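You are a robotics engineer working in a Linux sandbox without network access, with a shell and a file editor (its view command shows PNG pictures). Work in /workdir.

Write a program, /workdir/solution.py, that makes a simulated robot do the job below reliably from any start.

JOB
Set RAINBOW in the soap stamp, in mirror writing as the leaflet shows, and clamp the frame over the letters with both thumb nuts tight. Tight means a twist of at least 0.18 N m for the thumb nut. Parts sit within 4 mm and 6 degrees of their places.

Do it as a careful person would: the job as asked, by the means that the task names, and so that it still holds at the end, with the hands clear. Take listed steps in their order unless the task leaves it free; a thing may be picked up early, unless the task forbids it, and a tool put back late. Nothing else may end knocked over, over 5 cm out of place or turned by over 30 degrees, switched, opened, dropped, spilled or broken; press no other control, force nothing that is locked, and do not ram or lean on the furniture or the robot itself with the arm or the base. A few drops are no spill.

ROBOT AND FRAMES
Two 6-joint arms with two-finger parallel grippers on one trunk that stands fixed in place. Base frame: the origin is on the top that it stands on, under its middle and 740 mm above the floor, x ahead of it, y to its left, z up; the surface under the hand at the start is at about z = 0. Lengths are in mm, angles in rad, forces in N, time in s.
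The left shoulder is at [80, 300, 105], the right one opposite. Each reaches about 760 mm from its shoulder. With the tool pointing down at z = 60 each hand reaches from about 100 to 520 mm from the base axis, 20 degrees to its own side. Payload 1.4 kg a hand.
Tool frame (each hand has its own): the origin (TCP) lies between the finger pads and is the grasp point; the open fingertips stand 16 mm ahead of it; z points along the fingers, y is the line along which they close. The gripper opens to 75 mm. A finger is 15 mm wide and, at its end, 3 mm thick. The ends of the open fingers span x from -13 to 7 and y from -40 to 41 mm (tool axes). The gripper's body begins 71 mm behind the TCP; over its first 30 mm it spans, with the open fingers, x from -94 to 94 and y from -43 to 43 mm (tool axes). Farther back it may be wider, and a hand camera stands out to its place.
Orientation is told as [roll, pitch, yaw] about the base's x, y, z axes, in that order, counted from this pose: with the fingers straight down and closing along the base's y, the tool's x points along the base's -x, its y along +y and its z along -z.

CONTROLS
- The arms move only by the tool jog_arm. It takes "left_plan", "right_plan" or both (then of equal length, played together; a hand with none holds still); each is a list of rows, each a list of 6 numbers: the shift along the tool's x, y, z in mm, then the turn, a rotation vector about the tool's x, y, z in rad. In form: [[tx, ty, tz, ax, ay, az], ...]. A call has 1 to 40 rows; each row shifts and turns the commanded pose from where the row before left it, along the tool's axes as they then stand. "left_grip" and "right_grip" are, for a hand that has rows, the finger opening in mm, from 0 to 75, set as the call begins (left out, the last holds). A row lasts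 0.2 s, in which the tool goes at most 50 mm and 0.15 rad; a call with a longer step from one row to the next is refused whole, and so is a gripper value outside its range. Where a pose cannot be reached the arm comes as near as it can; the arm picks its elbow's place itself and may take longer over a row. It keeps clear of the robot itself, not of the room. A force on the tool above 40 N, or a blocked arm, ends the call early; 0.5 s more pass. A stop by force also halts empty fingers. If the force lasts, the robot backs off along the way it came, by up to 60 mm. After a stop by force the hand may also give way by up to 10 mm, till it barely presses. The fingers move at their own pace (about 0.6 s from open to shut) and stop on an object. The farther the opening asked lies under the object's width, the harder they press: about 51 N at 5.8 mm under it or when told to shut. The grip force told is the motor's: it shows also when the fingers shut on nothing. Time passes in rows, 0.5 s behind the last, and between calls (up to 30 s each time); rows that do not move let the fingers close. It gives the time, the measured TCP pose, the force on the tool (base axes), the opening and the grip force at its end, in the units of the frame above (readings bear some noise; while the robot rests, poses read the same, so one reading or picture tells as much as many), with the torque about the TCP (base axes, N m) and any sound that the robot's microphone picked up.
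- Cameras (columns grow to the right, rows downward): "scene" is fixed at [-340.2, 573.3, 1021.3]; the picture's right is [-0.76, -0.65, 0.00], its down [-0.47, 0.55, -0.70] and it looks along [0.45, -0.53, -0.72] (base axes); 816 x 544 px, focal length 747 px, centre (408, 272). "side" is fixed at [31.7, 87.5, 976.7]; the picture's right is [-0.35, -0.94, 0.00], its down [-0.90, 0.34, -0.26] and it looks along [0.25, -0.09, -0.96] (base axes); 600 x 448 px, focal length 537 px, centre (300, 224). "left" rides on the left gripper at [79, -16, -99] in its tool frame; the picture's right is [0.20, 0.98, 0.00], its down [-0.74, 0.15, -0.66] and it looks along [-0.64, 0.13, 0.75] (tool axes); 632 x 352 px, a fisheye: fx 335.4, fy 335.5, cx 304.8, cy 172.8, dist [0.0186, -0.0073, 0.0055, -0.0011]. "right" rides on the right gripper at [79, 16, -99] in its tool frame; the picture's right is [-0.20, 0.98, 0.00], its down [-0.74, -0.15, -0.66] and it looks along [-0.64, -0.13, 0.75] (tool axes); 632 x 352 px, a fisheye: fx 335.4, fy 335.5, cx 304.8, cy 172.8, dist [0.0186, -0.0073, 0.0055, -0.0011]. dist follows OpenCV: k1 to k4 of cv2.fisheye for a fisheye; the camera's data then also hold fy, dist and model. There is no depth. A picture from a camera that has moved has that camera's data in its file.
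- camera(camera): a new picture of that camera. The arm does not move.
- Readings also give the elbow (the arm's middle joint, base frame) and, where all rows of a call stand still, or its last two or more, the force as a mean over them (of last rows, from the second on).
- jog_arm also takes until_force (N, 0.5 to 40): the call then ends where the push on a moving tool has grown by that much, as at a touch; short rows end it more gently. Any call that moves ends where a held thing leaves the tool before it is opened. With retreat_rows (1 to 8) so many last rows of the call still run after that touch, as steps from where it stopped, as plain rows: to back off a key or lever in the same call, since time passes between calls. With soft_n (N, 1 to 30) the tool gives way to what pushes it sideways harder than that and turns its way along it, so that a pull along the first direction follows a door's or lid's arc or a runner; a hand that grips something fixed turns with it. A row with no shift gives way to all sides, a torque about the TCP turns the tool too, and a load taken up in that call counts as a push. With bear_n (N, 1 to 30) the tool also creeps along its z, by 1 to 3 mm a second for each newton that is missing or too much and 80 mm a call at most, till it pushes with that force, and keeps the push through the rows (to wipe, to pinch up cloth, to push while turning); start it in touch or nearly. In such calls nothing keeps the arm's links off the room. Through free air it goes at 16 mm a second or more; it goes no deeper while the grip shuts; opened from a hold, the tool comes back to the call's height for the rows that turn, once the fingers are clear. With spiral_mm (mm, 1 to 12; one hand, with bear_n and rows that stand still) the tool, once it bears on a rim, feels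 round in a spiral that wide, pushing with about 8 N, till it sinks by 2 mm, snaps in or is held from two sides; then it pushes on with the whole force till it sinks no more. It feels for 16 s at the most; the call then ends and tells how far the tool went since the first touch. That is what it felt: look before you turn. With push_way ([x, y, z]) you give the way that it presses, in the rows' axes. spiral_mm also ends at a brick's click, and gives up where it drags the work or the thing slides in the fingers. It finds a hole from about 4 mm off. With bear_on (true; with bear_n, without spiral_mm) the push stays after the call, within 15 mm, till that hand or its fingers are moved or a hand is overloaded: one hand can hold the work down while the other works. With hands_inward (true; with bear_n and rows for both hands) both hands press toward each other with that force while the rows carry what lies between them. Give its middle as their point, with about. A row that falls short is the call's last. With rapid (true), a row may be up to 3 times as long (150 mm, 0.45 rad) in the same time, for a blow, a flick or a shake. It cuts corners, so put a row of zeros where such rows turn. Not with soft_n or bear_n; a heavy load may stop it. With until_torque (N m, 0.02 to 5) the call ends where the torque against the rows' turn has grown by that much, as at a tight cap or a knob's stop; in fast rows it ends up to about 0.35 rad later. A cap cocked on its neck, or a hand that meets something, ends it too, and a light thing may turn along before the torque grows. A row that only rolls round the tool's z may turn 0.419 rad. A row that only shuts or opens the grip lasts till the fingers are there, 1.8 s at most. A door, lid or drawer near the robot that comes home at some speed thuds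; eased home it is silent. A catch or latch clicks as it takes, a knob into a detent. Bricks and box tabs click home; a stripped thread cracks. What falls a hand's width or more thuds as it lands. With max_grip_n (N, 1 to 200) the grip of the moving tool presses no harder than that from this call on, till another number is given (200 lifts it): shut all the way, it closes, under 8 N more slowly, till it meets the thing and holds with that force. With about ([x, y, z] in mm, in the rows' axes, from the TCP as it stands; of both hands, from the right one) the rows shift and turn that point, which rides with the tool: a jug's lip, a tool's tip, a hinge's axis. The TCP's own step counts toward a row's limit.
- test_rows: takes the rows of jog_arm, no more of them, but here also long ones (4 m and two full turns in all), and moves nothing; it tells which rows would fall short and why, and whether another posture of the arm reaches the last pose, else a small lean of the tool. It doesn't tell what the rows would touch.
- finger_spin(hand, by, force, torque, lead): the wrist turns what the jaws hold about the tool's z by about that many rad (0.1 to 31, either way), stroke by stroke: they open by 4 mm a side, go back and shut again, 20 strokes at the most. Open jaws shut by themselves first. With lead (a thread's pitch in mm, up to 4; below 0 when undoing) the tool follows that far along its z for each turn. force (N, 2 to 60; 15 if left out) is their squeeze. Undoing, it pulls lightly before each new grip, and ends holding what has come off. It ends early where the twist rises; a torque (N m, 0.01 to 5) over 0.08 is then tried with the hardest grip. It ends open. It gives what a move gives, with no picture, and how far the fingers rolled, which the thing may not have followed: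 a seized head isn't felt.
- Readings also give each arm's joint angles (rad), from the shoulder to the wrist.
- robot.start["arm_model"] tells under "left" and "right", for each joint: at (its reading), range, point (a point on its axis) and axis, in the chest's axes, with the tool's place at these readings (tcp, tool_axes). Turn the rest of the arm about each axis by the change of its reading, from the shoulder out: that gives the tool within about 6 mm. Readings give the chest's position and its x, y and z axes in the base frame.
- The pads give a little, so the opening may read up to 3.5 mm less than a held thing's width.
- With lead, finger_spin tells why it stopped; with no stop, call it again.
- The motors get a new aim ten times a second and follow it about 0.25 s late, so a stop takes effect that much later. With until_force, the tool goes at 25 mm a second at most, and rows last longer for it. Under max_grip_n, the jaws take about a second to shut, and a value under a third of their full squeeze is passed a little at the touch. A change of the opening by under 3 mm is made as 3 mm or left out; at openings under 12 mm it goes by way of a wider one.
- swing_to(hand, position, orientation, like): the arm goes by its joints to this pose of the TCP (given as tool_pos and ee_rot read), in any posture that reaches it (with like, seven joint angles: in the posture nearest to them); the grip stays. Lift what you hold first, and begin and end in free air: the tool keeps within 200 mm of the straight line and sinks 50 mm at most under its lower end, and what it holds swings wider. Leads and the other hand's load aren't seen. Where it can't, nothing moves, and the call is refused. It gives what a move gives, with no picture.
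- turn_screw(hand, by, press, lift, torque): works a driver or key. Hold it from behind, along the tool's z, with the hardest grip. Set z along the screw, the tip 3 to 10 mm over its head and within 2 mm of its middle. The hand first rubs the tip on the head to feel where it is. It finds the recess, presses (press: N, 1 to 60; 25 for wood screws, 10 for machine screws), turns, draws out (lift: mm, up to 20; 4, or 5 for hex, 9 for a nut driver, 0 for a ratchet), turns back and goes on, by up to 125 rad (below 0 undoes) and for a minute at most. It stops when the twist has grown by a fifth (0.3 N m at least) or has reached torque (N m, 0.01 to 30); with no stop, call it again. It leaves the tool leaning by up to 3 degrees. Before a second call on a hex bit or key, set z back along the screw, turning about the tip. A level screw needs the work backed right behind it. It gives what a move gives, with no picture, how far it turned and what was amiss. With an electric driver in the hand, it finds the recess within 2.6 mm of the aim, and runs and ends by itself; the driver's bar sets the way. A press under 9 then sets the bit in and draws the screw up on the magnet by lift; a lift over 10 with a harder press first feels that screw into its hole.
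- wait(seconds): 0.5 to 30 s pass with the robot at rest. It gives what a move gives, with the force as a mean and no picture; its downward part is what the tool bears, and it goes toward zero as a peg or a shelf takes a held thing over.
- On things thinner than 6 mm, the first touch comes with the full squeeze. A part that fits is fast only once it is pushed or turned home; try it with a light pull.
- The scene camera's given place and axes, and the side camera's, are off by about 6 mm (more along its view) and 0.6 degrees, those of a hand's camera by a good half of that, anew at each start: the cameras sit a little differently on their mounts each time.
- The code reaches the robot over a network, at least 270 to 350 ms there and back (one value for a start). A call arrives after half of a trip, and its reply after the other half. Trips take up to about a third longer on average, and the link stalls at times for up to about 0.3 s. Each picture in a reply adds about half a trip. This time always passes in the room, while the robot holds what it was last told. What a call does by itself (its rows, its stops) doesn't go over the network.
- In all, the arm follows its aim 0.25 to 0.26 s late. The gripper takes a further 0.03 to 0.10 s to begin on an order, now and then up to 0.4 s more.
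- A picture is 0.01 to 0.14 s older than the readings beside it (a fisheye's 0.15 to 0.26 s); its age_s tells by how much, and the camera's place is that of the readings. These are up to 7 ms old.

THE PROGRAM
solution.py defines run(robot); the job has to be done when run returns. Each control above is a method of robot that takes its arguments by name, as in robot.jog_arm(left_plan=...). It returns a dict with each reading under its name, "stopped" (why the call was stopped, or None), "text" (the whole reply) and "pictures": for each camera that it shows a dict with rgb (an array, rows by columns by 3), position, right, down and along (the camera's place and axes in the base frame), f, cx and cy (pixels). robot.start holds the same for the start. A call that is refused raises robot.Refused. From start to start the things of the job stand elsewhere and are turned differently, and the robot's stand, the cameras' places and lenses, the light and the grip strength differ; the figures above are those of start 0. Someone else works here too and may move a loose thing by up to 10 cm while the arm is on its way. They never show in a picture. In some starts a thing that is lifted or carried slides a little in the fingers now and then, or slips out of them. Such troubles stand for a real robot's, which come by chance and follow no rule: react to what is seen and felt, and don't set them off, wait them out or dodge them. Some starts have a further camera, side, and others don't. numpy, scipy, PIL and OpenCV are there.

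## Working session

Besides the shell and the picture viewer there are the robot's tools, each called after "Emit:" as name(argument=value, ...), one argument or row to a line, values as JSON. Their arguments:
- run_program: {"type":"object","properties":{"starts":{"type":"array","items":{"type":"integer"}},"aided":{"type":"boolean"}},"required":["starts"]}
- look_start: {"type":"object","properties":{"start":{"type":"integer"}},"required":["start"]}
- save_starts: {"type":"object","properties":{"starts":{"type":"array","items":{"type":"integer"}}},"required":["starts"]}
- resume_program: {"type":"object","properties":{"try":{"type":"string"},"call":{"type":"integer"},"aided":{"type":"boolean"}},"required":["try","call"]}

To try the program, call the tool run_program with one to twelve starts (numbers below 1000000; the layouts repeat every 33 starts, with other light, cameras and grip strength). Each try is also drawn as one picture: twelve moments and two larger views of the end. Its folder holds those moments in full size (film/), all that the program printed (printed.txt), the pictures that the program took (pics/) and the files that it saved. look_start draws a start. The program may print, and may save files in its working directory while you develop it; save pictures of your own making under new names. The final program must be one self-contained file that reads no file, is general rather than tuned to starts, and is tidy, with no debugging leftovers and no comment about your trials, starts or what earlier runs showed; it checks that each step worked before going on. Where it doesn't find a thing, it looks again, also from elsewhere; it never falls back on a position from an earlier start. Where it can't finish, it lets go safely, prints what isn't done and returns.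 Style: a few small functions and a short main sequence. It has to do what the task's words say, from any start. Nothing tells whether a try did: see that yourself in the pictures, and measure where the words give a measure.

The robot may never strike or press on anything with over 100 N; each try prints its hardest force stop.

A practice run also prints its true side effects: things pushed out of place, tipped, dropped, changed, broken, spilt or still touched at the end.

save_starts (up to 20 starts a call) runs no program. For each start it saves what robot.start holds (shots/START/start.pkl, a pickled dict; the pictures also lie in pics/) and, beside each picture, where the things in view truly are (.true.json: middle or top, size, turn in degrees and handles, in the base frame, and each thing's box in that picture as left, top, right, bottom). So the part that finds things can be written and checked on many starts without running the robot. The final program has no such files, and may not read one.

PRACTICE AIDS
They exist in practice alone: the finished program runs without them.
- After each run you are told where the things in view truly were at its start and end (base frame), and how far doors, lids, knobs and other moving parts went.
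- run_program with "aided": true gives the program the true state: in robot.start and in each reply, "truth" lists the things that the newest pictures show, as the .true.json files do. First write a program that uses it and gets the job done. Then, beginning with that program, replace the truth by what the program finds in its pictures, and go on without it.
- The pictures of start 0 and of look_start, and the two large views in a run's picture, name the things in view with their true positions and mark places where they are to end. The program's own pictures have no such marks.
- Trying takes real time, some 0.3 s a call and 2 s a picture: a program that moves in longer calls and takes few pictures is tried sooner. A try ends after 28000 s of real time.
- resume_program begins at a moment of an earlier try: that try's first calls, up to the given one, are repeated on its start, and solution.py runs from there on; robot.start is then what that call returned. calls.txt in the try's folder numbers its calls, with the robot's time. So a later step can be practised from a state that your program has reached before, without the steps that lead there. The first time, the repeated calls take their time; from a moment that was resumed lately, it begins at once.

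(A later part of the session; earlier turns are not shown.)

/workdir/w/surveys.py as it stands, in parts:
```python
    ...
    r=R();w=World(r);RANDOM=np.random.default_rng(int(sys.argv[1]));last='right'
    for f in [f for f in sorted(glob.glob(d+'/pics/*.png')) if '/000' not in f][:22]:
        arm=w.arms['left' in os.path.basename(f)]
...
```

Emit:
run_program(
  starts=[224,225,226,227,228,229,230,231,232,233,234,245],
)

```text
start 224: the program ran to its end; ended at 2248 s after 803 calls; force stops 0; side effects: none; picture: runs/066_start224/film.png
truly, at the start (base frame, mm): red letter block middle [249.0, 175.0, 15.0], turned 97.0 degrees; orange letter block middle [118.0, 58.0, 15.0], turned -105.0 degrees; yellow letter block middle [220.0, 218.0, 15.0], turned -8.0 degrees; green letter block middle [295.0, 215.0, 15.0], turned -101.0 degrees; teal letter block middle [123.0, 222.0, 15.0], turned 136.0 degrees; blue letter block middle [182.0, 167.0, 15.0], turned -7.0 degrees; purple letter block middle [223.0, -220.0, 15.0], turned -164.0 degrees; clamp frame middle [247.0, -153.0, 4.0], turned -2.0 degrees; thumb nut middle [368.0, 51.0, 6.0], turned 179.0 degrees; thumb nut middle [398.0, 148.0, 6.0], turned 27.0 degrees; red soap arch middle [298.0, -292.0, 27.0], turned -86.0 degrees; yellow soap arch middle [355.0, -450.0, 20.0], turned -93.0 degrees; rainbow leaflet middle [529.0, -450.0, 133.0], turned -90.0 degrees; green soap arch middle [213.0, -308.0, 17.0], turned -94.0 degrees; rainbow mould middle [240.0, -450.0, 20.0], turned -90.0 degrees; stamp leaflet middle [562.0, 75.0, 133.0], turned -81.0 degrees
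truly, at the end (base frame, mm): red letter block middle [217.0, -31.0, 30.0], turned -91.0 degrees; orange letter block middle [217.0, -17.0, 30.0], turned -91.0 degrees; yellow letter block middle [217.0, -5.0, 30.0], turned -91.0 degrees; green letter block middle [217.0, 7.0, 30.0], turned -91.0 degrees; teal letter block middle [217.0, 20.0, 30.0], turned -91.0 degrees; blue letter block middle [217.0, 34.0, 30.0], turned -91.0 degrees; purple letter block middle [218.0, 49.0, 30.0], turned -91.0 degrees; clamp frame middle [218.0, 10.0, 27.0], turned 89.0 degrees; thumb nut middle [216.0, -79.0, 36.0], turned 133.0 degrees; thumb nut middle [218.0, 97.0, 37.0], turned -128.0 degrees; rainbow mould middle [240.0, -450.0, 20.0], turned -90.0 degrees; blue soap arch middle [215.0, -590.0, 13.0], turned -85.0 degrees; yellow soap arch middle [355.0, -450.0, 20.0], turned -93.0 degrees; orange soap arch middle [300.0, -605.0, 24.0], turned -87.0 degrees; green soap arch middle [213.0, -308.0, 17.0], turned -94.0 degrees; red soap arch middle [298.0, -292.0, 27.0], turned -86.0 degrees
Trying again: nut 2 is not where it was.
RAINBOW is set and clamped.

start 225: the program ran to its end; ended at 2170 s after 793 calls; force stops 0; side effects: none; picture: runs/066_start225/film.png
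truly, at the start (base frame, mm): red letter block middle [332.0, 203.0, 15.0], turned 42.0 degrees; orange letter block middle [365.0, -190.0, 15.0], turned 134.0 degrees; yellow letter block middle [128.0, 11.0, 15.0], turned 47.0 degrees; green letter block middle [140.0, 189.0, 15.0], turned 52.0 degrees; teal letter block middle [241.0, -151.0, 15.0], turned -164.0 degrees; blue letter block middle [407.0, 35.0, 15.0], turned 179.0 degrees; purple letter block middle [240.0, 222.0, 15.0], turned -35.0 degrees; clamp frame middle [326.0, -84.0, 4.0], turned 1.0 degrees; thumb nut middle [330.0, 283.0, 6.0], turned 135.0 degrees; thumb nut middle [134.0, 262.0, 6.0], turned 159.0 degrees; red soap arch middle [298.0, -242.0, 27.0], turned -86.0 degrees; yellow soap arch middle [355.0, -400.0, 20.0], turned -93.0 degrees; rainbow leaflet middle [529.0, -400.0, 133.0], turned -90.0 degrees; green soap arch middle [213.0, -258.0, 17.0], turned -94.0 degrees; stamp leaflet middle [543.0, 116.0, 133.0], turned -91.0 degrees; rainbow mould middle [240.0, -400.0, 20.0], turned -90.0 degrees
truly, at the end (base frame, mm): red letter block middle [217.0, 19.0, 30.0], turned -90.0 degrees; orange letter block middle [217.0, 32.0, 30.0], turned -90.0 degrees; yellow letter block middle [217.0, 44.0, 30.0], turned 90.0 degrees; green letter block middle [217.0, 56.0, 30.0], turned 90.0 degrees; teal letter block middle [217.0, 70.0, 30.0], turned -90.0 degrees; blue letter block middle [217.0, 83.0, 30.0], turned -90.0 degrees; purple letter block middle [217.0, 99.0, 30.0], turned -90.0 degrees; clamp frame middle [217.0, 61.0, 27.0], turned 89.0 degrees; thumb nut middle [218.0, 148.0, 37.0], turned 25.0 degrees; thumb nut middle [216.0, -28.0, 37.0], turned -31.0 degrees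; rainbow mould middle [240.0, -400.0, 20.0], turned -90.0 degrees; blue soap arch middle [215.0, -540.0, 13.0], turned -85.0 degrees; orange soap arch middle [300.0, -555.0, 24.0], turned -87.0 degrees; yellow soap arch middle [355.0, -400.0, 20.0], turned -93.0 degrees; green soap arch middle [213.0, -258.0, 17.0], turned -94.0 degrees; red soap arch middle [298.0, -242.0, 27.0], turned -86.0 degrees
RAINBOW is set and clamped.

start 226: the program ran to its end; ended at 2143 s after 767 calls; force stops 0; side effects: none; picture: runs/066_start226/film.png
truly, at the start (base frame, mm): red letter block middle [109.0, 160.0, 15.0], turned -120.0 degrees; orange letter block middle [284.0, 430.0, 15.0], turned 152.0 degrees; yellow letter block middle [235.0, 18.0, 5.0], turned -73.0 degrees; green letter block middle [107.0, 71.0, 15.0], turned 159.0 degrees; teal letter block middle [167.0, 188.0, 15.0], turned 36.0 degrees; blue letter block middle [126.0, 346.0, 15.0], turned -28.0 degrees; purple letter block middle [250.0, 327.0, 15.0], turned 10.0 degrees; clamp frame middle [400.0, 39.0, 4.0], turned -91.0 degrees; thumb nut middle [212.0, 460.0, 6.0], turned 78.0 degrees; thumb nut middle [374.0, 201.0, 6.0], turned 149.0 degrees; yellow soap arch middle [355.0, -300.0, 20.0], turned -93.0 degrees; rainbow leaflet middle [529.0, -300.0, 133.0], turned -90.0 degrees; rainbow mould middle [240.0, -300.0, 20.0], turned -90.0 degrees; red soap arch middle [298.0, -142.0, 27.0], turned -86.0 degrees; orange soap arch middle [300.0, -455.0, 24.0], turned -87.0 degrees; green soap arch middle [213.0, -158.0, 17.0], turned -94.0 degrees
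truly, at the end (base frame, mm): red letter block middle [216.0, 117.0, 30.0], turned -91.0 degrees; orange letter block middle [216.0, 131.0, 30.0], turned -91.0 degrees; yellow letter block middle [216.0, 143.0, 30.0], turned -91.0 degrees; green letter block middle [216.0, 155.0, 30.0], turned -91.0 degrees; teal letter block middle [217.0, 169.0, 30.0], turned -91.0 degrees; blue letter block middle [217.0, 182.0, 30.0], turned -91.0 degrees; purple letter block middle [217.0, 198.0, 30.0], turned -91.0 degrees; clamp frame middle [216.0, 160.0, 27.0], turned -91.0 degrees; thumb nut middle [218.0, 248.0, 37.0], turned -73.0 degrees; thumb nut middle [216.0, 72.0, 37.0], turned 54.0 degrees; blue soap arch middle [215.0, -440.0, 13.0], turned -85.0 degrees; orange soap arch middle [300.0, -455.0, 24.0], turned -87.0 degrees; rainbow mould middle [240.0, -300.0, 20.0], turned -90.0 degrees; yellow soap arch middle [355.0, -300.0, 20.0], turned -93.0 degrees; soap stamp body middle [217.0, 160.0, 20.0], turned -91.0 degrees; green soap arch middle [213.0, -158.0, 17.0], turned -94.0 degrees
RAINBOW is set and clamped.

start 227: the program ran to its end; ended at 2103 s after 752 calls; force stops 0; side effects: none; picture: runs/066_start227/film.png
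truly, at the start (base frame, mm): red letter block middle [220.0, -114.0, 15.0], turned 83.0 degrees; orange letter block middle [89.0, 58.0, 15.0], turned 166.0 degrees; yellow letter block middle [108.0, 130.0, 15.0], turned -74.0 degrees; green letter block middle [366.0, 173.0, 15.0], turned 34.0 degrees; teal letter block middle [300.0, -155.0, 15.0], turned 90.0 degrees; blue letter block middle [215.0, 187.0, 15.0], turned -10.0 degrees; purple letter block middle [352.0, -87.0, 15.0], turned -101.0 degrees; clamp frame middle [219.0, -225.0, 4.0], turned -9.0 degrees; thumb nut middle [127.0, 238.0, 6.0], turned -78.0 degrees; thumb nut middle [57.0, -82.0, 6.0], turned 155.0 degrees; red soap arch middle [248.0, -342.0, 27.0], turned -86.0 degrees; stamp leaflet middle [522.0, -21.0, 133.0], turned -88.0 degrees; letter rack middle [265.0, -40.0, 6.0], turned -90.0 degrees; green soap arch middle [163.0, -358.0, 17.0], turned -94.0 degrees; rainbow leaflet middle [479.0, -500.0, 133.0], turned -90.0 degrees; soap stamp body middle [167.0, -40.0, 20.0], turned -90.0 degrees
truly, at the end (base frame, mm): red letter block middle [167.0, -82.0, 30.0], turned -91.0 degrees; orange letter block middle [167.0, -68.0, 30.0], turned -91.0 degrees; yellow letter block middle [167.0, -56.0, 30.0], turned -91.0 degrees; green letter block middle [167.0, -44.0, 30.0], turned 89.0 degrees; teal letter block middle [167.0, -31.0, 30.0], turned -91.0 degrees; blue letter block middle [167.0, -17.0, 30.0], turned 89.0 degrees; purple letter block middle [168.0, -2.0, 30.0], turned -91.0 degrees; clamp frame middle [168.0, -40.0, 27.0], turned 89.0 degrees; thumb nut middle [168.0, 47.0, 37.0], turned -113.0 degrees; thumb nut middle [166.0, -129.0, 36.0], turned 105.0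 degrees; rainbow mould middle [190.0, -500.0, 20.0], turned -90.0 degrees; yellow soap arch middle [305.0, -500.0, 20.0], turned -93.0 degrees; green soap arch middle [163.0, -358.0, 17.0], turned -94.0 degrees; red soap arch middle [248.0, -342.0, 27.0], turned -86.0 degrees; blue soap arch middle [165.0, -640.0, 13.0], turned -85.0 degrees; orange soap arch middle [250.0, -655.0, 24.0], turned -87.0 degrees
RAINBOW is set and clamped.

start 228: the program ran to its end; ended at 2066 s after 734 calls; force stops 0; side effects: none; picture: runs/066_start228/film.png
truly, at the start (base frame, mm): red letter block middle [241.0, -360.0, 15.0], turned 119.0 degrees; orange letter block middle [159.0, -99.0, 15.0], turned 99.0 degrees; yellow letter block middle [209.0, 35.0, 15.0], turned 158.0 degrees; green letter block middle [379.0, -220.0, 15.0], turned -57.0 degrees; teal letter block middle [376.0, -3.0, 15.0], turned 18.0 degrees; blue letter block middle [62.0, -127.0, 15.0], turned -104.0 degrees; purple letter block middle [359.0, -370.0, 15.0], turned -49.0 degrees; clamp frame middle [235.0, -298.0, 4.0], turned -2.0 degrees; thumb nut middle [340.0, 80.0, 6.0], turned -143.0 degrees; thumb nut middle [122.0, 53.0, 6.0], turned -127.0 degrees; red soap arch middle [298.0, -442.0, 27.0], turned -86.0 degrees; letter rack middle [315.0, -140.0, 6.0], turned -90.0 degrees; stamp leaflet middle [540.0, -109.0, 133.0], turned -96.0 degrees; soap stamp body middle [217.0, -140.0, 20.0], turned -90.0 degrees; green soap arch middle [213.0, -458.0, 17.0], turned -94.0 degrees; yellow soap arch middle [355.0, -600.0, 20.0], turned -93.0 degrees
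truly, at the end (base frame, mm): red letter block middle [217.0, -182.0, 30.0], turned -91.0 degrees; orange letter block middle [217.0, -169.0, 30.0], turned -91.0 degrees; yellow letter block middle [217.0, -157.0, 30.0], turned 89.0 degrees; green letter block middle [217.0, -145.0, 30.0], turned -91.0 degrees; teal letter block middle [217.0, -131.0, 30.0], turned -91.0 degrees; blue letter block middle [217.0, -118.0, 30.0], turned -91.0 degrees; purple letter block middle [218.0, -102.0, 30.0], turned -91.0 degrees; clamp frame middle [218.0, -141.0, 27.0], turned 89.0 degrees; thumb nut middle [216.0, -228.0, 36.0], turned -30.0 degrees; thumb nut middle [218.0, -52.0, 37.0], turned -136.0 degrees; green soap arch middle [213.0, -458.0, 17.0], turned -94.0 degrees; red soap arch middle [298.0, -442.0, 27.0], turned -86.0 degrees; rainbow mould middle [240.0, -600.0, 20.0], turned -90.0 degrees; yellow soap arch middle [355.0, -600.0, 20.0], turned -93.0 degrees; blue soap arch middle [215.0, -740.0, 13.0], turned -85.0 degrees; orange soap arch middle [300.0, -755.0, 24.0], turned -87.0 degrees
RAINBOW is set and clamped.

start 229: the program ran to its end; ended at 2142 s after 757 calls; force stops 0; side effects: none; picture: runs/066_start229/film.png
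truly, at the start (base frame, mm): red letter block middle [395.0, 84.0, 15.0], turned 79.0 degrees; orange letter block middle [386.0, -174.0, 18.0], turned 155.0 degrees; yellow letter block middle [232.0, 123.0, 15.0], turned -42.0 degrees; green letter block middle [217.0, 204.0, 15.0], turned -94.0 degrees; teal letter block middle [142.0, -166.0, 15.0], turned -36.0 degrees; blue letter block middle [385.0, -9.0, 15.0], turned 86.0 degrees; purple letter block middle [157.0, 156.0, 15.0], turned 33.0 degrees; clamp frame middle [313.0, -205.0, 4.0], turned -6.0 degrees; thumb nut middle [289.0, 233.0, 6.0], turned 148.0 degrees; thumb nut middle [346.0, 99.0, 6.0], turned 107.0 degrees; red soap arch middle [298.0, -342.0, 27.0], turned -86.0 degrees; green soap arch middle [213.0, -358.0, 17.0], turned -94.0 degrees; yellow soap arch middle [355.0, -500.0, 20.0], turned -93.0 degrees; rainbow leaflet middle [529.0, -500.0, 133.0], turned -90.0 degrees; rainbow mould middle [240.0, -500.0, 20.0], turned -90.0 degrees; letter rack middle [315.0, -40.0, 6.0], turned -90.0 degrees
truly, at the end (base frame, mm): red letter block middle [217.0, -83.0, 30.0], turned -91.0 degrees; orange letter block middle [217.0, -69.0, 30.0], turned -91.0 degrees; yellow letter block middle [217.0, -57.0, 30.0], turned 89.0 degrees; green letter block middle [217.0, -45.0, 30.0], turned -91.0 degrees; teal letter block middle [217.0, -32.0, 30.0], turned -91.0 degrees; blue letter block middle [217.0, -18.0, 30.0], turned 89.0 degrees; purple letter block middle [218.0, -1.0, 30.0], turned -91.0 degrees; clamp frame middle [218.0, -42.0, 27.0], turned 89.0 degrees; thumb nut middle [218.0, 47.0, 37.0], turned 87.0 degrees; thumb nut middle [216.0, -129.0, 36.0], turned 127.0 degrees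; rainbow mould middle [240.0, -500.0, 20.0], turned -90.0 degrees; green soap arch middle [213.0, -358.0, 17.0], turned -94.0 degrees; yellow soap arch middle [355.0, -500.0, 20.0], turned -93.0 degrees; red soap arch middle [298.0, -342.0, 27.0], turned -86.0 degrees; blue soap arch middle [215.0, -640.0, 13.0], turned -85.0 degrees; orange soap arch middle [300.0, -655.0, 24.0], turned -87.0 degrees
Trying again: the right arm was stopped: stopped in row 20 (right hand): the held thing left the tool; the commanded pose is now the measured one.
RAINBOW is set and clamped.

start 230: the program ran to its end; ended at 2122 s after 780 calls; force stops 0; side effects: none; picture: runs/066_start230/film.png
truly, at the start (base frame, mm): red letter block middle [151.0, -118.0, 15.0], turned -6.0 degrees; orange letter block middle [375.0, -167.0, 15.0], turned -125.0 degrees; yellow letter block middle [379.0, 72.0, 15.0], turned 91.0 degrees; green letter block middle [371.0, 1.0, 15.0], turned 78.0 degrees; teal letter block middle [385.0, -75.0, 15.0], turned -16.0 degrees; blue letter block middle [167.0, -290.0, 15.0], turned -71.0 degrees; purple letter block middle [158.0, 212.0, 15.0], turned 63.0 degrees; clamp frame middle [290.0, -212.0, 4.0], turned 0.0 degrees; thumb nut middle [265.0, -155.0, 6.0], turned -180.0 degrees; thumb nut middle [137.0, 54.0, 6.0], turned -157.0 degrees; red soap arch middle [298.0, -342.0, 27.0], turned -86.0 degrees; green soap arch middle [213.0, -358.0, 17.0], turned -94.0 degrees; yellow soap arch middle [355.0, -500.0, 20.0], turned -93.0 degrees; rainbow leaflet middle [529.0, -500.0, 133.0], turned -90.0 degrees; rainbow mould middle [240.0, -500.0, 20.0], turned -90.0 degrees; letter rack middle [315.0, -40.0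, 6.0], turned -90.0 degrees
truly, at the end (base frame, mm): red letter block middle [217.0, -82.0, 30.0], turned -90.0 degrees; orange letter block middle [217.0, -69.0, 30.0], turned -90.0 degrees; yellow letter block middle [217.0, -57.0, 30.0], turned 89.0 degrees; green letter block middle [217.0, -44.0, 30.0], turned 90.0 degrees; teal letter block middle [217.0, -31.0, 30.0], turned -90.0 degrees; blue letter block middle [217.0, -17.0, 30.0], turned 89.0 degrees; purple letter block middle [218.0, -2.0, 30.0], turned -91.0 degrees; clamp frame middle [218.0, -40.0, 27.0], turned 89.0 degrees; thumb nut middle [216.0, -129.0, 36.0], turned 114.0 degrees; thumb nut middle [218.0, 47.0, 37.0], turned 173.0 degrees; rainbow mould middle [240.0, -500.0, 20.0], turned -90.0 degrees; green soap arch middle [213.0, -358.0, 17.0], turned -94.0 degrees; red soap arch middle [298.0, -342.0, 27.0], turned -86.0 degrees; yellow soap arch middle [355.0, -500.0, 20.0], turned -93.0 degrees; blue soap arch middle [215.0, -640.0, 13.0], turned -85.0 degrees; orange soap arch middle [300.0, -655.0, 24.0], turned -87.0 degrees
Trying again: the left arm was stopped: out of reach.
RAINBOW is set and clamped.

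start 231: the program ran to its end; ended at 1999 s after 730 calls; force stops 0; side effects: none; picture: runs/066_start231/film.png
truly, at the start (base frame, mm): red letter block middle [395.0, -165.0, 15.0], turned 26.0 degrees; orange letter block middle [330.0, 1.0, 15.0], turned -125.0 degrees; yellow letter block middle [261.0, 106.0, 15.0], turned 154.0 degrees; green letter block middle [150.0, 113.0, 15.0], turned -136.0 degrees; teal letter block middle [381.0, -101.0, 15.0], turned 165.0 degrees; blue letter block middle [76.0, -103.0, 15.0], turned 0.0 degrees; purple letter block middle [217.0, 20.0, 15.0], turned 8.0 degrees; clamp frame middle [292.0, -329.0, 4.0], turned -5.0 degrees; thumb nut middle [306.0, 121.0, 6.0], turned 64.0 degrees; thumb nut middle [146.0, -212.0, 6.0], turned 5.0 degrees; red soap arch middle [298.0, -442.0, 27.0], turned -86.0 degrees; letter rack middle [315.0, -140.0, 6.0], turned -90.0 degrees; stamp leaflet middle [552.0, -106.0, 133.0], turned -93.0 degrees; soap stamp body middle [217.0, -140.0, 20.0], turned -90.0 degrees; green soap arch middle [213.0, -458.0, 17.0], turned -94.0 degrees; yellow soap arch middle [355.0, -600.0, 20.0], turned -93.0 degrees
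truly, at the end (base frame, mm): red letter block middle [217.0, -182.0, 30.0], turned -91.0 degrees; orange letter block middle [217.0, -169.0, 30.0], turned -91.0 degrees; yellow letter block middle [217.0, -157.0, 30.0], turned 89.0 degrees; green letter block middle [217.0, -145.0, 30.0], turned -91.0 degrees; teal letter block middle [217.0, -131.0, 30.0], turned -91.0 degrees; blue letter block middle [217.0, -117.0, 30.0], turned 89.0 degrees; purple letter block middle [218.0, -101.0, 30.0], turned -91.0 degrees; clamp frame middle [218.0, -140.0, 27.0], turned 89.0 degrees; thumb nut middle [218.0, -53.0, 37.0], turned 30.0 degrees; thumb nut middle [216.0, -229.0, 36.0], turned 34.0 degrees; green soap arch middle [213.0, -458.0, 17.0], turned -94.0 degrees; red soap arch middle [298.0, -442.0, 27.0], turned -86.0 degrees; rainbow mould middle [240.0, -600.0, 20.0], turned -90.0 degrees; yellow soap arch middle [355.0, -600.0, 20.0], turned -93.0 degrees; blue soap arch middle [215.0, -740.0, 13.0], turned -85.0 degrees; orange soap arch middle [300.0, -755.0, 24.0], turned -87.0 degrees
Trying again: the right arm was stopped: stopped in row 6 (right hand): the held thing left the tool; the commanded pose is now the measured one.
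Trying again: the right arm was stopped: stopped in row 5 (right hand): the held thing left the tool; the commanded pose is now the measured one.
RAINBOW is set and clamped.

start 232: the program ran to its end; ended at 2368 s after 824 calls; force stops 0; side effects: none; picture: runs/066_start232/film.png
truly, at the start (base frame, mm): red letter block middle [351.0, -116.0, 15.0], turned 90.0 degrees; orange letter block middle [307.0, 246.0, 15.0], turned 163.0 degrees; yellow letter block middle [418.0, 88.0, 15.0], turned -10.0 degrees; green letter block middle [205.0, 319.0, 15.0], turned 69.0 degrees; teal letter block middle [376.0, -45.0, 15.0], turned 10.0 degrees; blue letter block middle [237.0, 384.0, 15.0], turned -3.0 degrees; purple letter block middle [159.0, 86.0, 15.0], turned -150.0 degrees; clamp frame middle [194.0, -91.0, 4.0], turned 3.0 degrees; thumb nut middle [415.0, 158.0, 6.0], turned 132.0 degrees; thumb nut middle [128.0, 168.0, 6.0], turned -87.0 degrees; red soap arch middle [298.0, -242.0, 27.0], turned -86.0 degrees; yellow soap arch middle [355.0, -400.0, 20.0], turned -93.0 degrees; rainbow leaflet middle [529.0, -400.0, 133.0], turned -90.0 degrees; green soap arch middle [213.0, -258.0, 17.0], turned -94.0 degrees; rainbow mould middle [240.0, -400.0, 20.0], turned -90.0 degrees; stamp leaflet middle [569.0, 111.0, 133.0], turned -84.0 degrees
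truly, at the end (base frame, mm): red letter block middle [216.0, 17.0, 30.0], turned -90.0 degrees; orange letter block middle [217.0, 31.0, 30.0], turned -90.0 degrees; yellow letter block middle [217.0, 43.0, 30.0], turned -91.0 degrees; green letter block middle [217.0, 55.0, 30.0], turned -91.0 degrees; teal letter block middle [217.0, 69.0, 30.0], turned -91.0 degrees; blue letter block middle [217.0, 82.0, 30.0], turned 89.0 degrees; purple letter block middle [217.0, 98.0, 30.0], turned -91.0 degrees; clamp frame middle [217.0, 59.0, 27.0], turned 89.0 degrees; thumb nut middle [218.0, 147.0, 37.0], turned 107.0 degrees; thumb nut middle [216.0, -29.0, 37.0], turned -103.0 degrees; rainbow mould middle [240.0, -400.0, 20.0], turned -90.0 degrees; blue soap arch middle [215.0, -540.0, 13.0], turned -85.0 degrees; orange soap arch middle [300.0, -555.0, 24.0], turned -87.0 degrees; yellow soap arch middle [355.0, -400.0, 20.0], turned -93.0 degrees; green soap arch middle [213.0, -258.0, 17.0], turned -94.0 degrees; red soap arch middle [298.0, -242.0, 27.0], turned -86.0 degrees
RAINBOW is set and clamped.

start 233: the program ran to its end; ended at 2076 s after 734 calls; force stops 0; side effects: none; picture: runs/066_start233/film.png
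truly, at the start (base frame, mm): red letter block middle [364.0, -42.0, 15.0], turned -80.0 degrees; orange letter block middle [304.0, -267.0, 15.0], turned 179.0 degrees; yellow letter block middle [343.0, 53.0, 15.0], turned -113.0 degrees; green letter block middle [257.0, 135.0, 15.0], turned -4.0 degrees; teal letter block middle [342.0, -132.0, 15.0], turned 92.0 degrees; blue letter block middle [175.0, 253.0, 15.0], turned 110.0 degrees; purple letter block middle [150.0, 135.0, 15.0], turned -117.0 degrees; clamp frame middle [244.0, -204.0, 4.0], turned -4.0 degrees; thumb nut middle [94.0, -12.0, 6.0], turned -155.0 degrees; thumb nut middle [25.0, 99.0, 6.0], turned -125.0 degrees; red soap arch middle [248.0, -342.0, 27.0], turned -86.0 degrees; stamp leaflet middle [508.0, -26.0, 133.0], turned -92.0 degrees; letter rack middle [265.0, -40.0, 6.0], turned -90.0 degrees; green soap arch middle [163.0, -358.0, 17.0], turned -94.0 degrees; rainbow leaflet middle [479.0, -500.0, 133.0], turned -90.0 degrees; soap stamp body middle [167.0, -40.0, 20.0], turned -90.0 degrees
truly, at the end (base frame, mm): red letter block middle [167.0, -80.0, 30.0], turned -91.0 degrees; orange letter block middle [167.0, -67.0, 30.0], turned -91.0 degrees; yellow letter block middle [167.0, -54.0, 30.0], turned -91.0 degrees; green letter block middle [167.0, -42.0, 30.0], turned -91.0 degrees; teal letter block middle [167.0, -29.0, 30.0], turned -91.0 degrees; blue letter block middle [167.0, -15.0, 30.0], turned -91.0 degrees; purple letter block middle [168.0, 1.0, 30.0], turned -91.0 degrees; clamp frame middle [168.0, -39.0, 27.0], turned 89.0 degrees; thumb nut middle [168.0, 49.0, 37.0], turned 180.0 degrees; thumb nut middle [166.0, -127.0, 36.0], turned 127.0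 degrees; rainbow mould middle [190.0, -500.0, 20.0], turned -90.0 degrees; yellow soap arch middle [305.0, -500.0, 20.0], turned -93.0 degrees; green soap arch middle [163.0, -358.0, 17.0], turned -94.0 degrees; red soap arch middle [248.0, -342.0, 27.0], turned -86.0 degrees; blue soap arch middle [165.0, -640.0, 13.0], turned -85.0 degrees; orange soap arch middle [250.0, -655.0, 24.0], turned -87.0 degrees
Trying again: the right arm was stopped: out of reach.
RAINBOW is set and clamped.

start 234: the program ran to its end; ended at 2240 s after 802 calls; force stops 0; side effects: none; picture: runs/066_start234/film.png
truly, at the start (base frame, mm): red letter block middle [367.0, -333.0, 15.0], turned 3.0 degrees; orange letter block middle [176.0, 139.0, 15.0], turned -89.0 degrees; yellow letter block middle [157.0, -221.0, 15.0], turned 131.0 degrees; green letter block middle [387.0, 57.0, 15.0], turned -99.0 degrees; teal letter block middle [220.0, 190.0, 15.0], turned -120.0 degrees; blue letter block middle [420.0, -68.0, 15.0], turned 7.0 degrees; purple letter block middle [338.0, 127.0, 15.0], turned 51.0 degrees; clamp frame middle [308.0, -208.0, 4.0], turned 2.0 degrees; thumb nut middle [147.0, 32.0, 6.0], turned -16.0 degrees; thumb nut middle [86.0, 66.0, 6.0], turned 24.0 degrees; red soap arch middle [298.0, -342.0, 27.0], turned -86.0 degrees; green soap arch middle [213.0, -358.0, 17.0], turned -94.0 degrees; yellow soap arch middle [355.0, -500.0, 20.0], turned -93.0 degrees; rainbow leaflet middle [529.0, -500.0, 133.0], turned -90.0 degrees; rainbow mould middle [240.0, -500.0, 20.0], turned -90.0 degrees; letter rack middle [315.0, -40.0, 6.0], turned -90.0 degrees
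truly, at the end (base frame, mm): red letter block middle [217.0, -81.0, 30.0], turned -91.0 degrees; orange letter block middle [217.0, -67.0, 30.0], turned -91.0 degrees; yellow letter block middle [217.0, -55.0, 30.0], turned 89.0 degrees; green letter block middle [217.0, -43.0, 30.0], turned 89.0 degrees; teal letter block middle [217.0, -29.0, 30.0], turned -91.0 degrees; blue letter block middle [217.0, -16.0, 30.0], turned 89.0 degrees; purple letter block middle [218.0, 0.0, 30.0], turned -91.0 degrees; clamp frame middle [218.0, -39.0, 27.0], turned 89.0 degrees; thumb nut middle [216.0, -127.0, 36.0], turned 83.0 degrees; thumb nut middle [218.0, 49.0, 37.0], turned -28.0 degrees; rainbow mould middle [240.0, -500.0, 20.0], turned -90.0 degrees; green soap arch middle [213.0, -358.0, 17.0], turned -94.0 degrees; blue soap arch middle [215.0, -640.0, 13.0], turned -85.0 degrees; yellow soap arch middle [355.0, -500.0, 20.0], turned -93.0 degrees; red soap arch middle [298.0, -342.0, 27.0], turned -86.0 degrees; orange soap arch middle [300.0, -655.0, 24.0], turned -87.0 degrees
RAINBOW is set and clamped.

start 245: the program ran to its end; ended at 2071 s after 765 calls; force stops 0; side effects: none; picture: runs/066_start245/film.png
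truly, at the start (base frame, mm): red letter block middle [153.0, -46.0, 15.0], turned -34.0 degrees; orange letter block middle [428.0, 6.0, 15.0], turned -9.0 degrees; yellow letter block middle [425.0, -79.0, 15.0], turned -93.0 degrees; green letter block middle [109.0, 66.0, 15.0], turned 115.0 degrees; teal letter block middle [300.0, -176.0, 15.0], turned -7.0 degrees; blue letter block middle [284.0, 117.0, 15.0], turned 179.0 degrees; purple letter block middle [308.0, -263.0, 15.0], turned 114.0 degrees; clamp frame middle [290.0, -212.0, 4.0], turned 0.0 degrees; thumb nut middle [187.0, 184.0, 6.0], turned 150.0 degrees; thumb nut middle [124.0, -97.0, 6.0], turned 4.0 degrees; red soap arch middle [298.0, -342.0, 27.0], turned -86.0 degrees; green soap arch middle [213.0, -358.0, 17.0], turned -94.0 degrees; yellow soap arch middle [355.0, -500.0, 20.0], turned -93.0 degrees; rainbow leaflet middle [529.0, -500.0, 133.0], turned -90.0 degrees; rainbow mould middle [240.0, -500.0, 20.0], turned -90.0 degrees; letter rack middle [315.0, -40.0, 6.0], turned -90.0 degrees
truly, at the end (base frame, mm): red letter block middle [217.0, -83.0, 30.0], turned -90.0 degrees; orange letter block middle [217.0, -69.0, 30.0], turned -90.0 degrees; yellow letter block middle [217.0, -57.0, 30.0], turned -90.0 degrees; green letter block middle [217.0, -45.0, 30.0], turned 90.0 degrees; teal letter block middle [217.0, -32.0, 30.0], turned -90.0 degrees; blue letter block middle [217.0, -18.0, 30.0], turned 89.0 degrees; purple letter block middle [218.0, -1.0, 30.0], turned -91.0 degrees; clamp frame middle [218.0, -41.0, 27.0], turned 89.0 degrees; thumb nut middle [216.0, -129.0, 36.0], turned -113.0 degrees; thumb nut middle [218.0, 47.0, 37.0], turned -7.0 degrees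; rainbow mould middle [240.0, -500.0, 20.0], turned -90.0 degrees; green soap arch middle [213.0, -358.0, 17.0], turned -94.0 degrees; red soap arch middle [298.0, -342.0, 27.0], turned -86.0 degrees; yellow soap arch middle [355.0, -500.0, 20.0], turned -93.0 degrees; blue soap arch middle [215.0, -640.0, 13.0], turned -85.0 degrees; orange soap arch middle [300.0, -655.0, 24.0], turned -87.0 degrees
RAINBOW is set and clamped.
```

View /workdir/runs/066_start245/film.png

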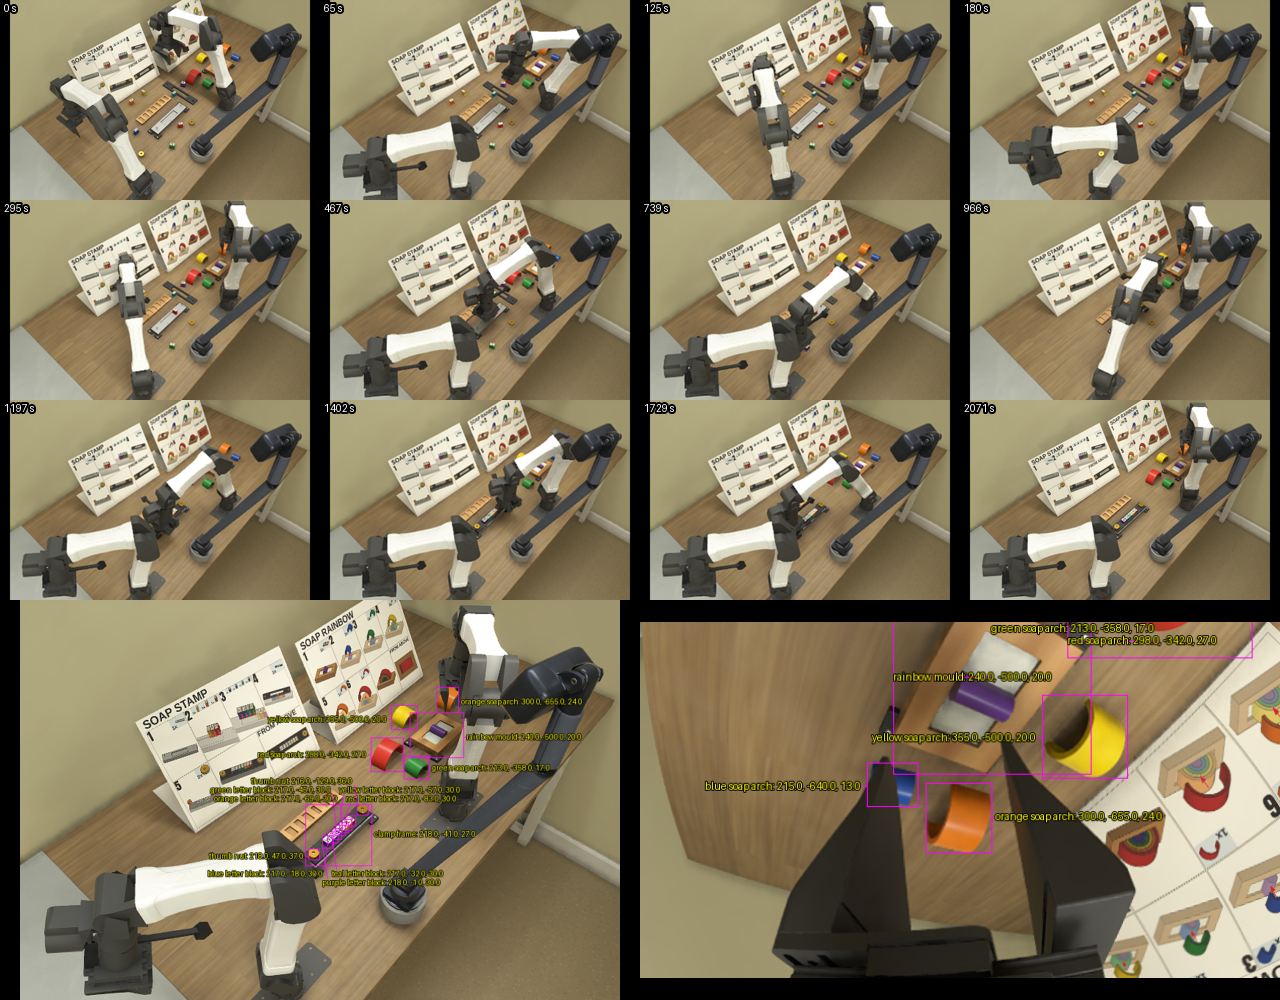

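```bash
cd /workdir/w; python - <<'EOF'
import cv2,glob,numpy as np
ims=[]
for d in sorted(glob.glob('/workdir/runs/066_*')):
    f=sorted(glob.glob(d+'/pics/*.png'),key=lambda f:int(f.split('/')[-1].split('_')[0]))[-1]
    im=cv2.imread(f)[:300,60:560];im=(255*(im/255)**.75).astype(np.uint8);cv2.putText(im,d[-3:],(5,20),0,.7,(255,255,255),2);ims.append(im)
cv2.imwrite('a.png',np.vstack([np.hstack(ims[i:i+3]) for i in range(0,12,3)]))
im=cv2.imread('/workdir/runs/066_start245/pics/000_side.png');print(im.shape)
EOF
ls ../runs/066_start245/film
```

```text
(448, 600, 3)
00_0s.png
01_65s.png
02_125s.png
03_180s.png
04_295s.png
05_467s.png
06_739s.png
07_966s.png
08_1197s.png
09_1402s.png
10_1729s.png
11_2071s.png
```

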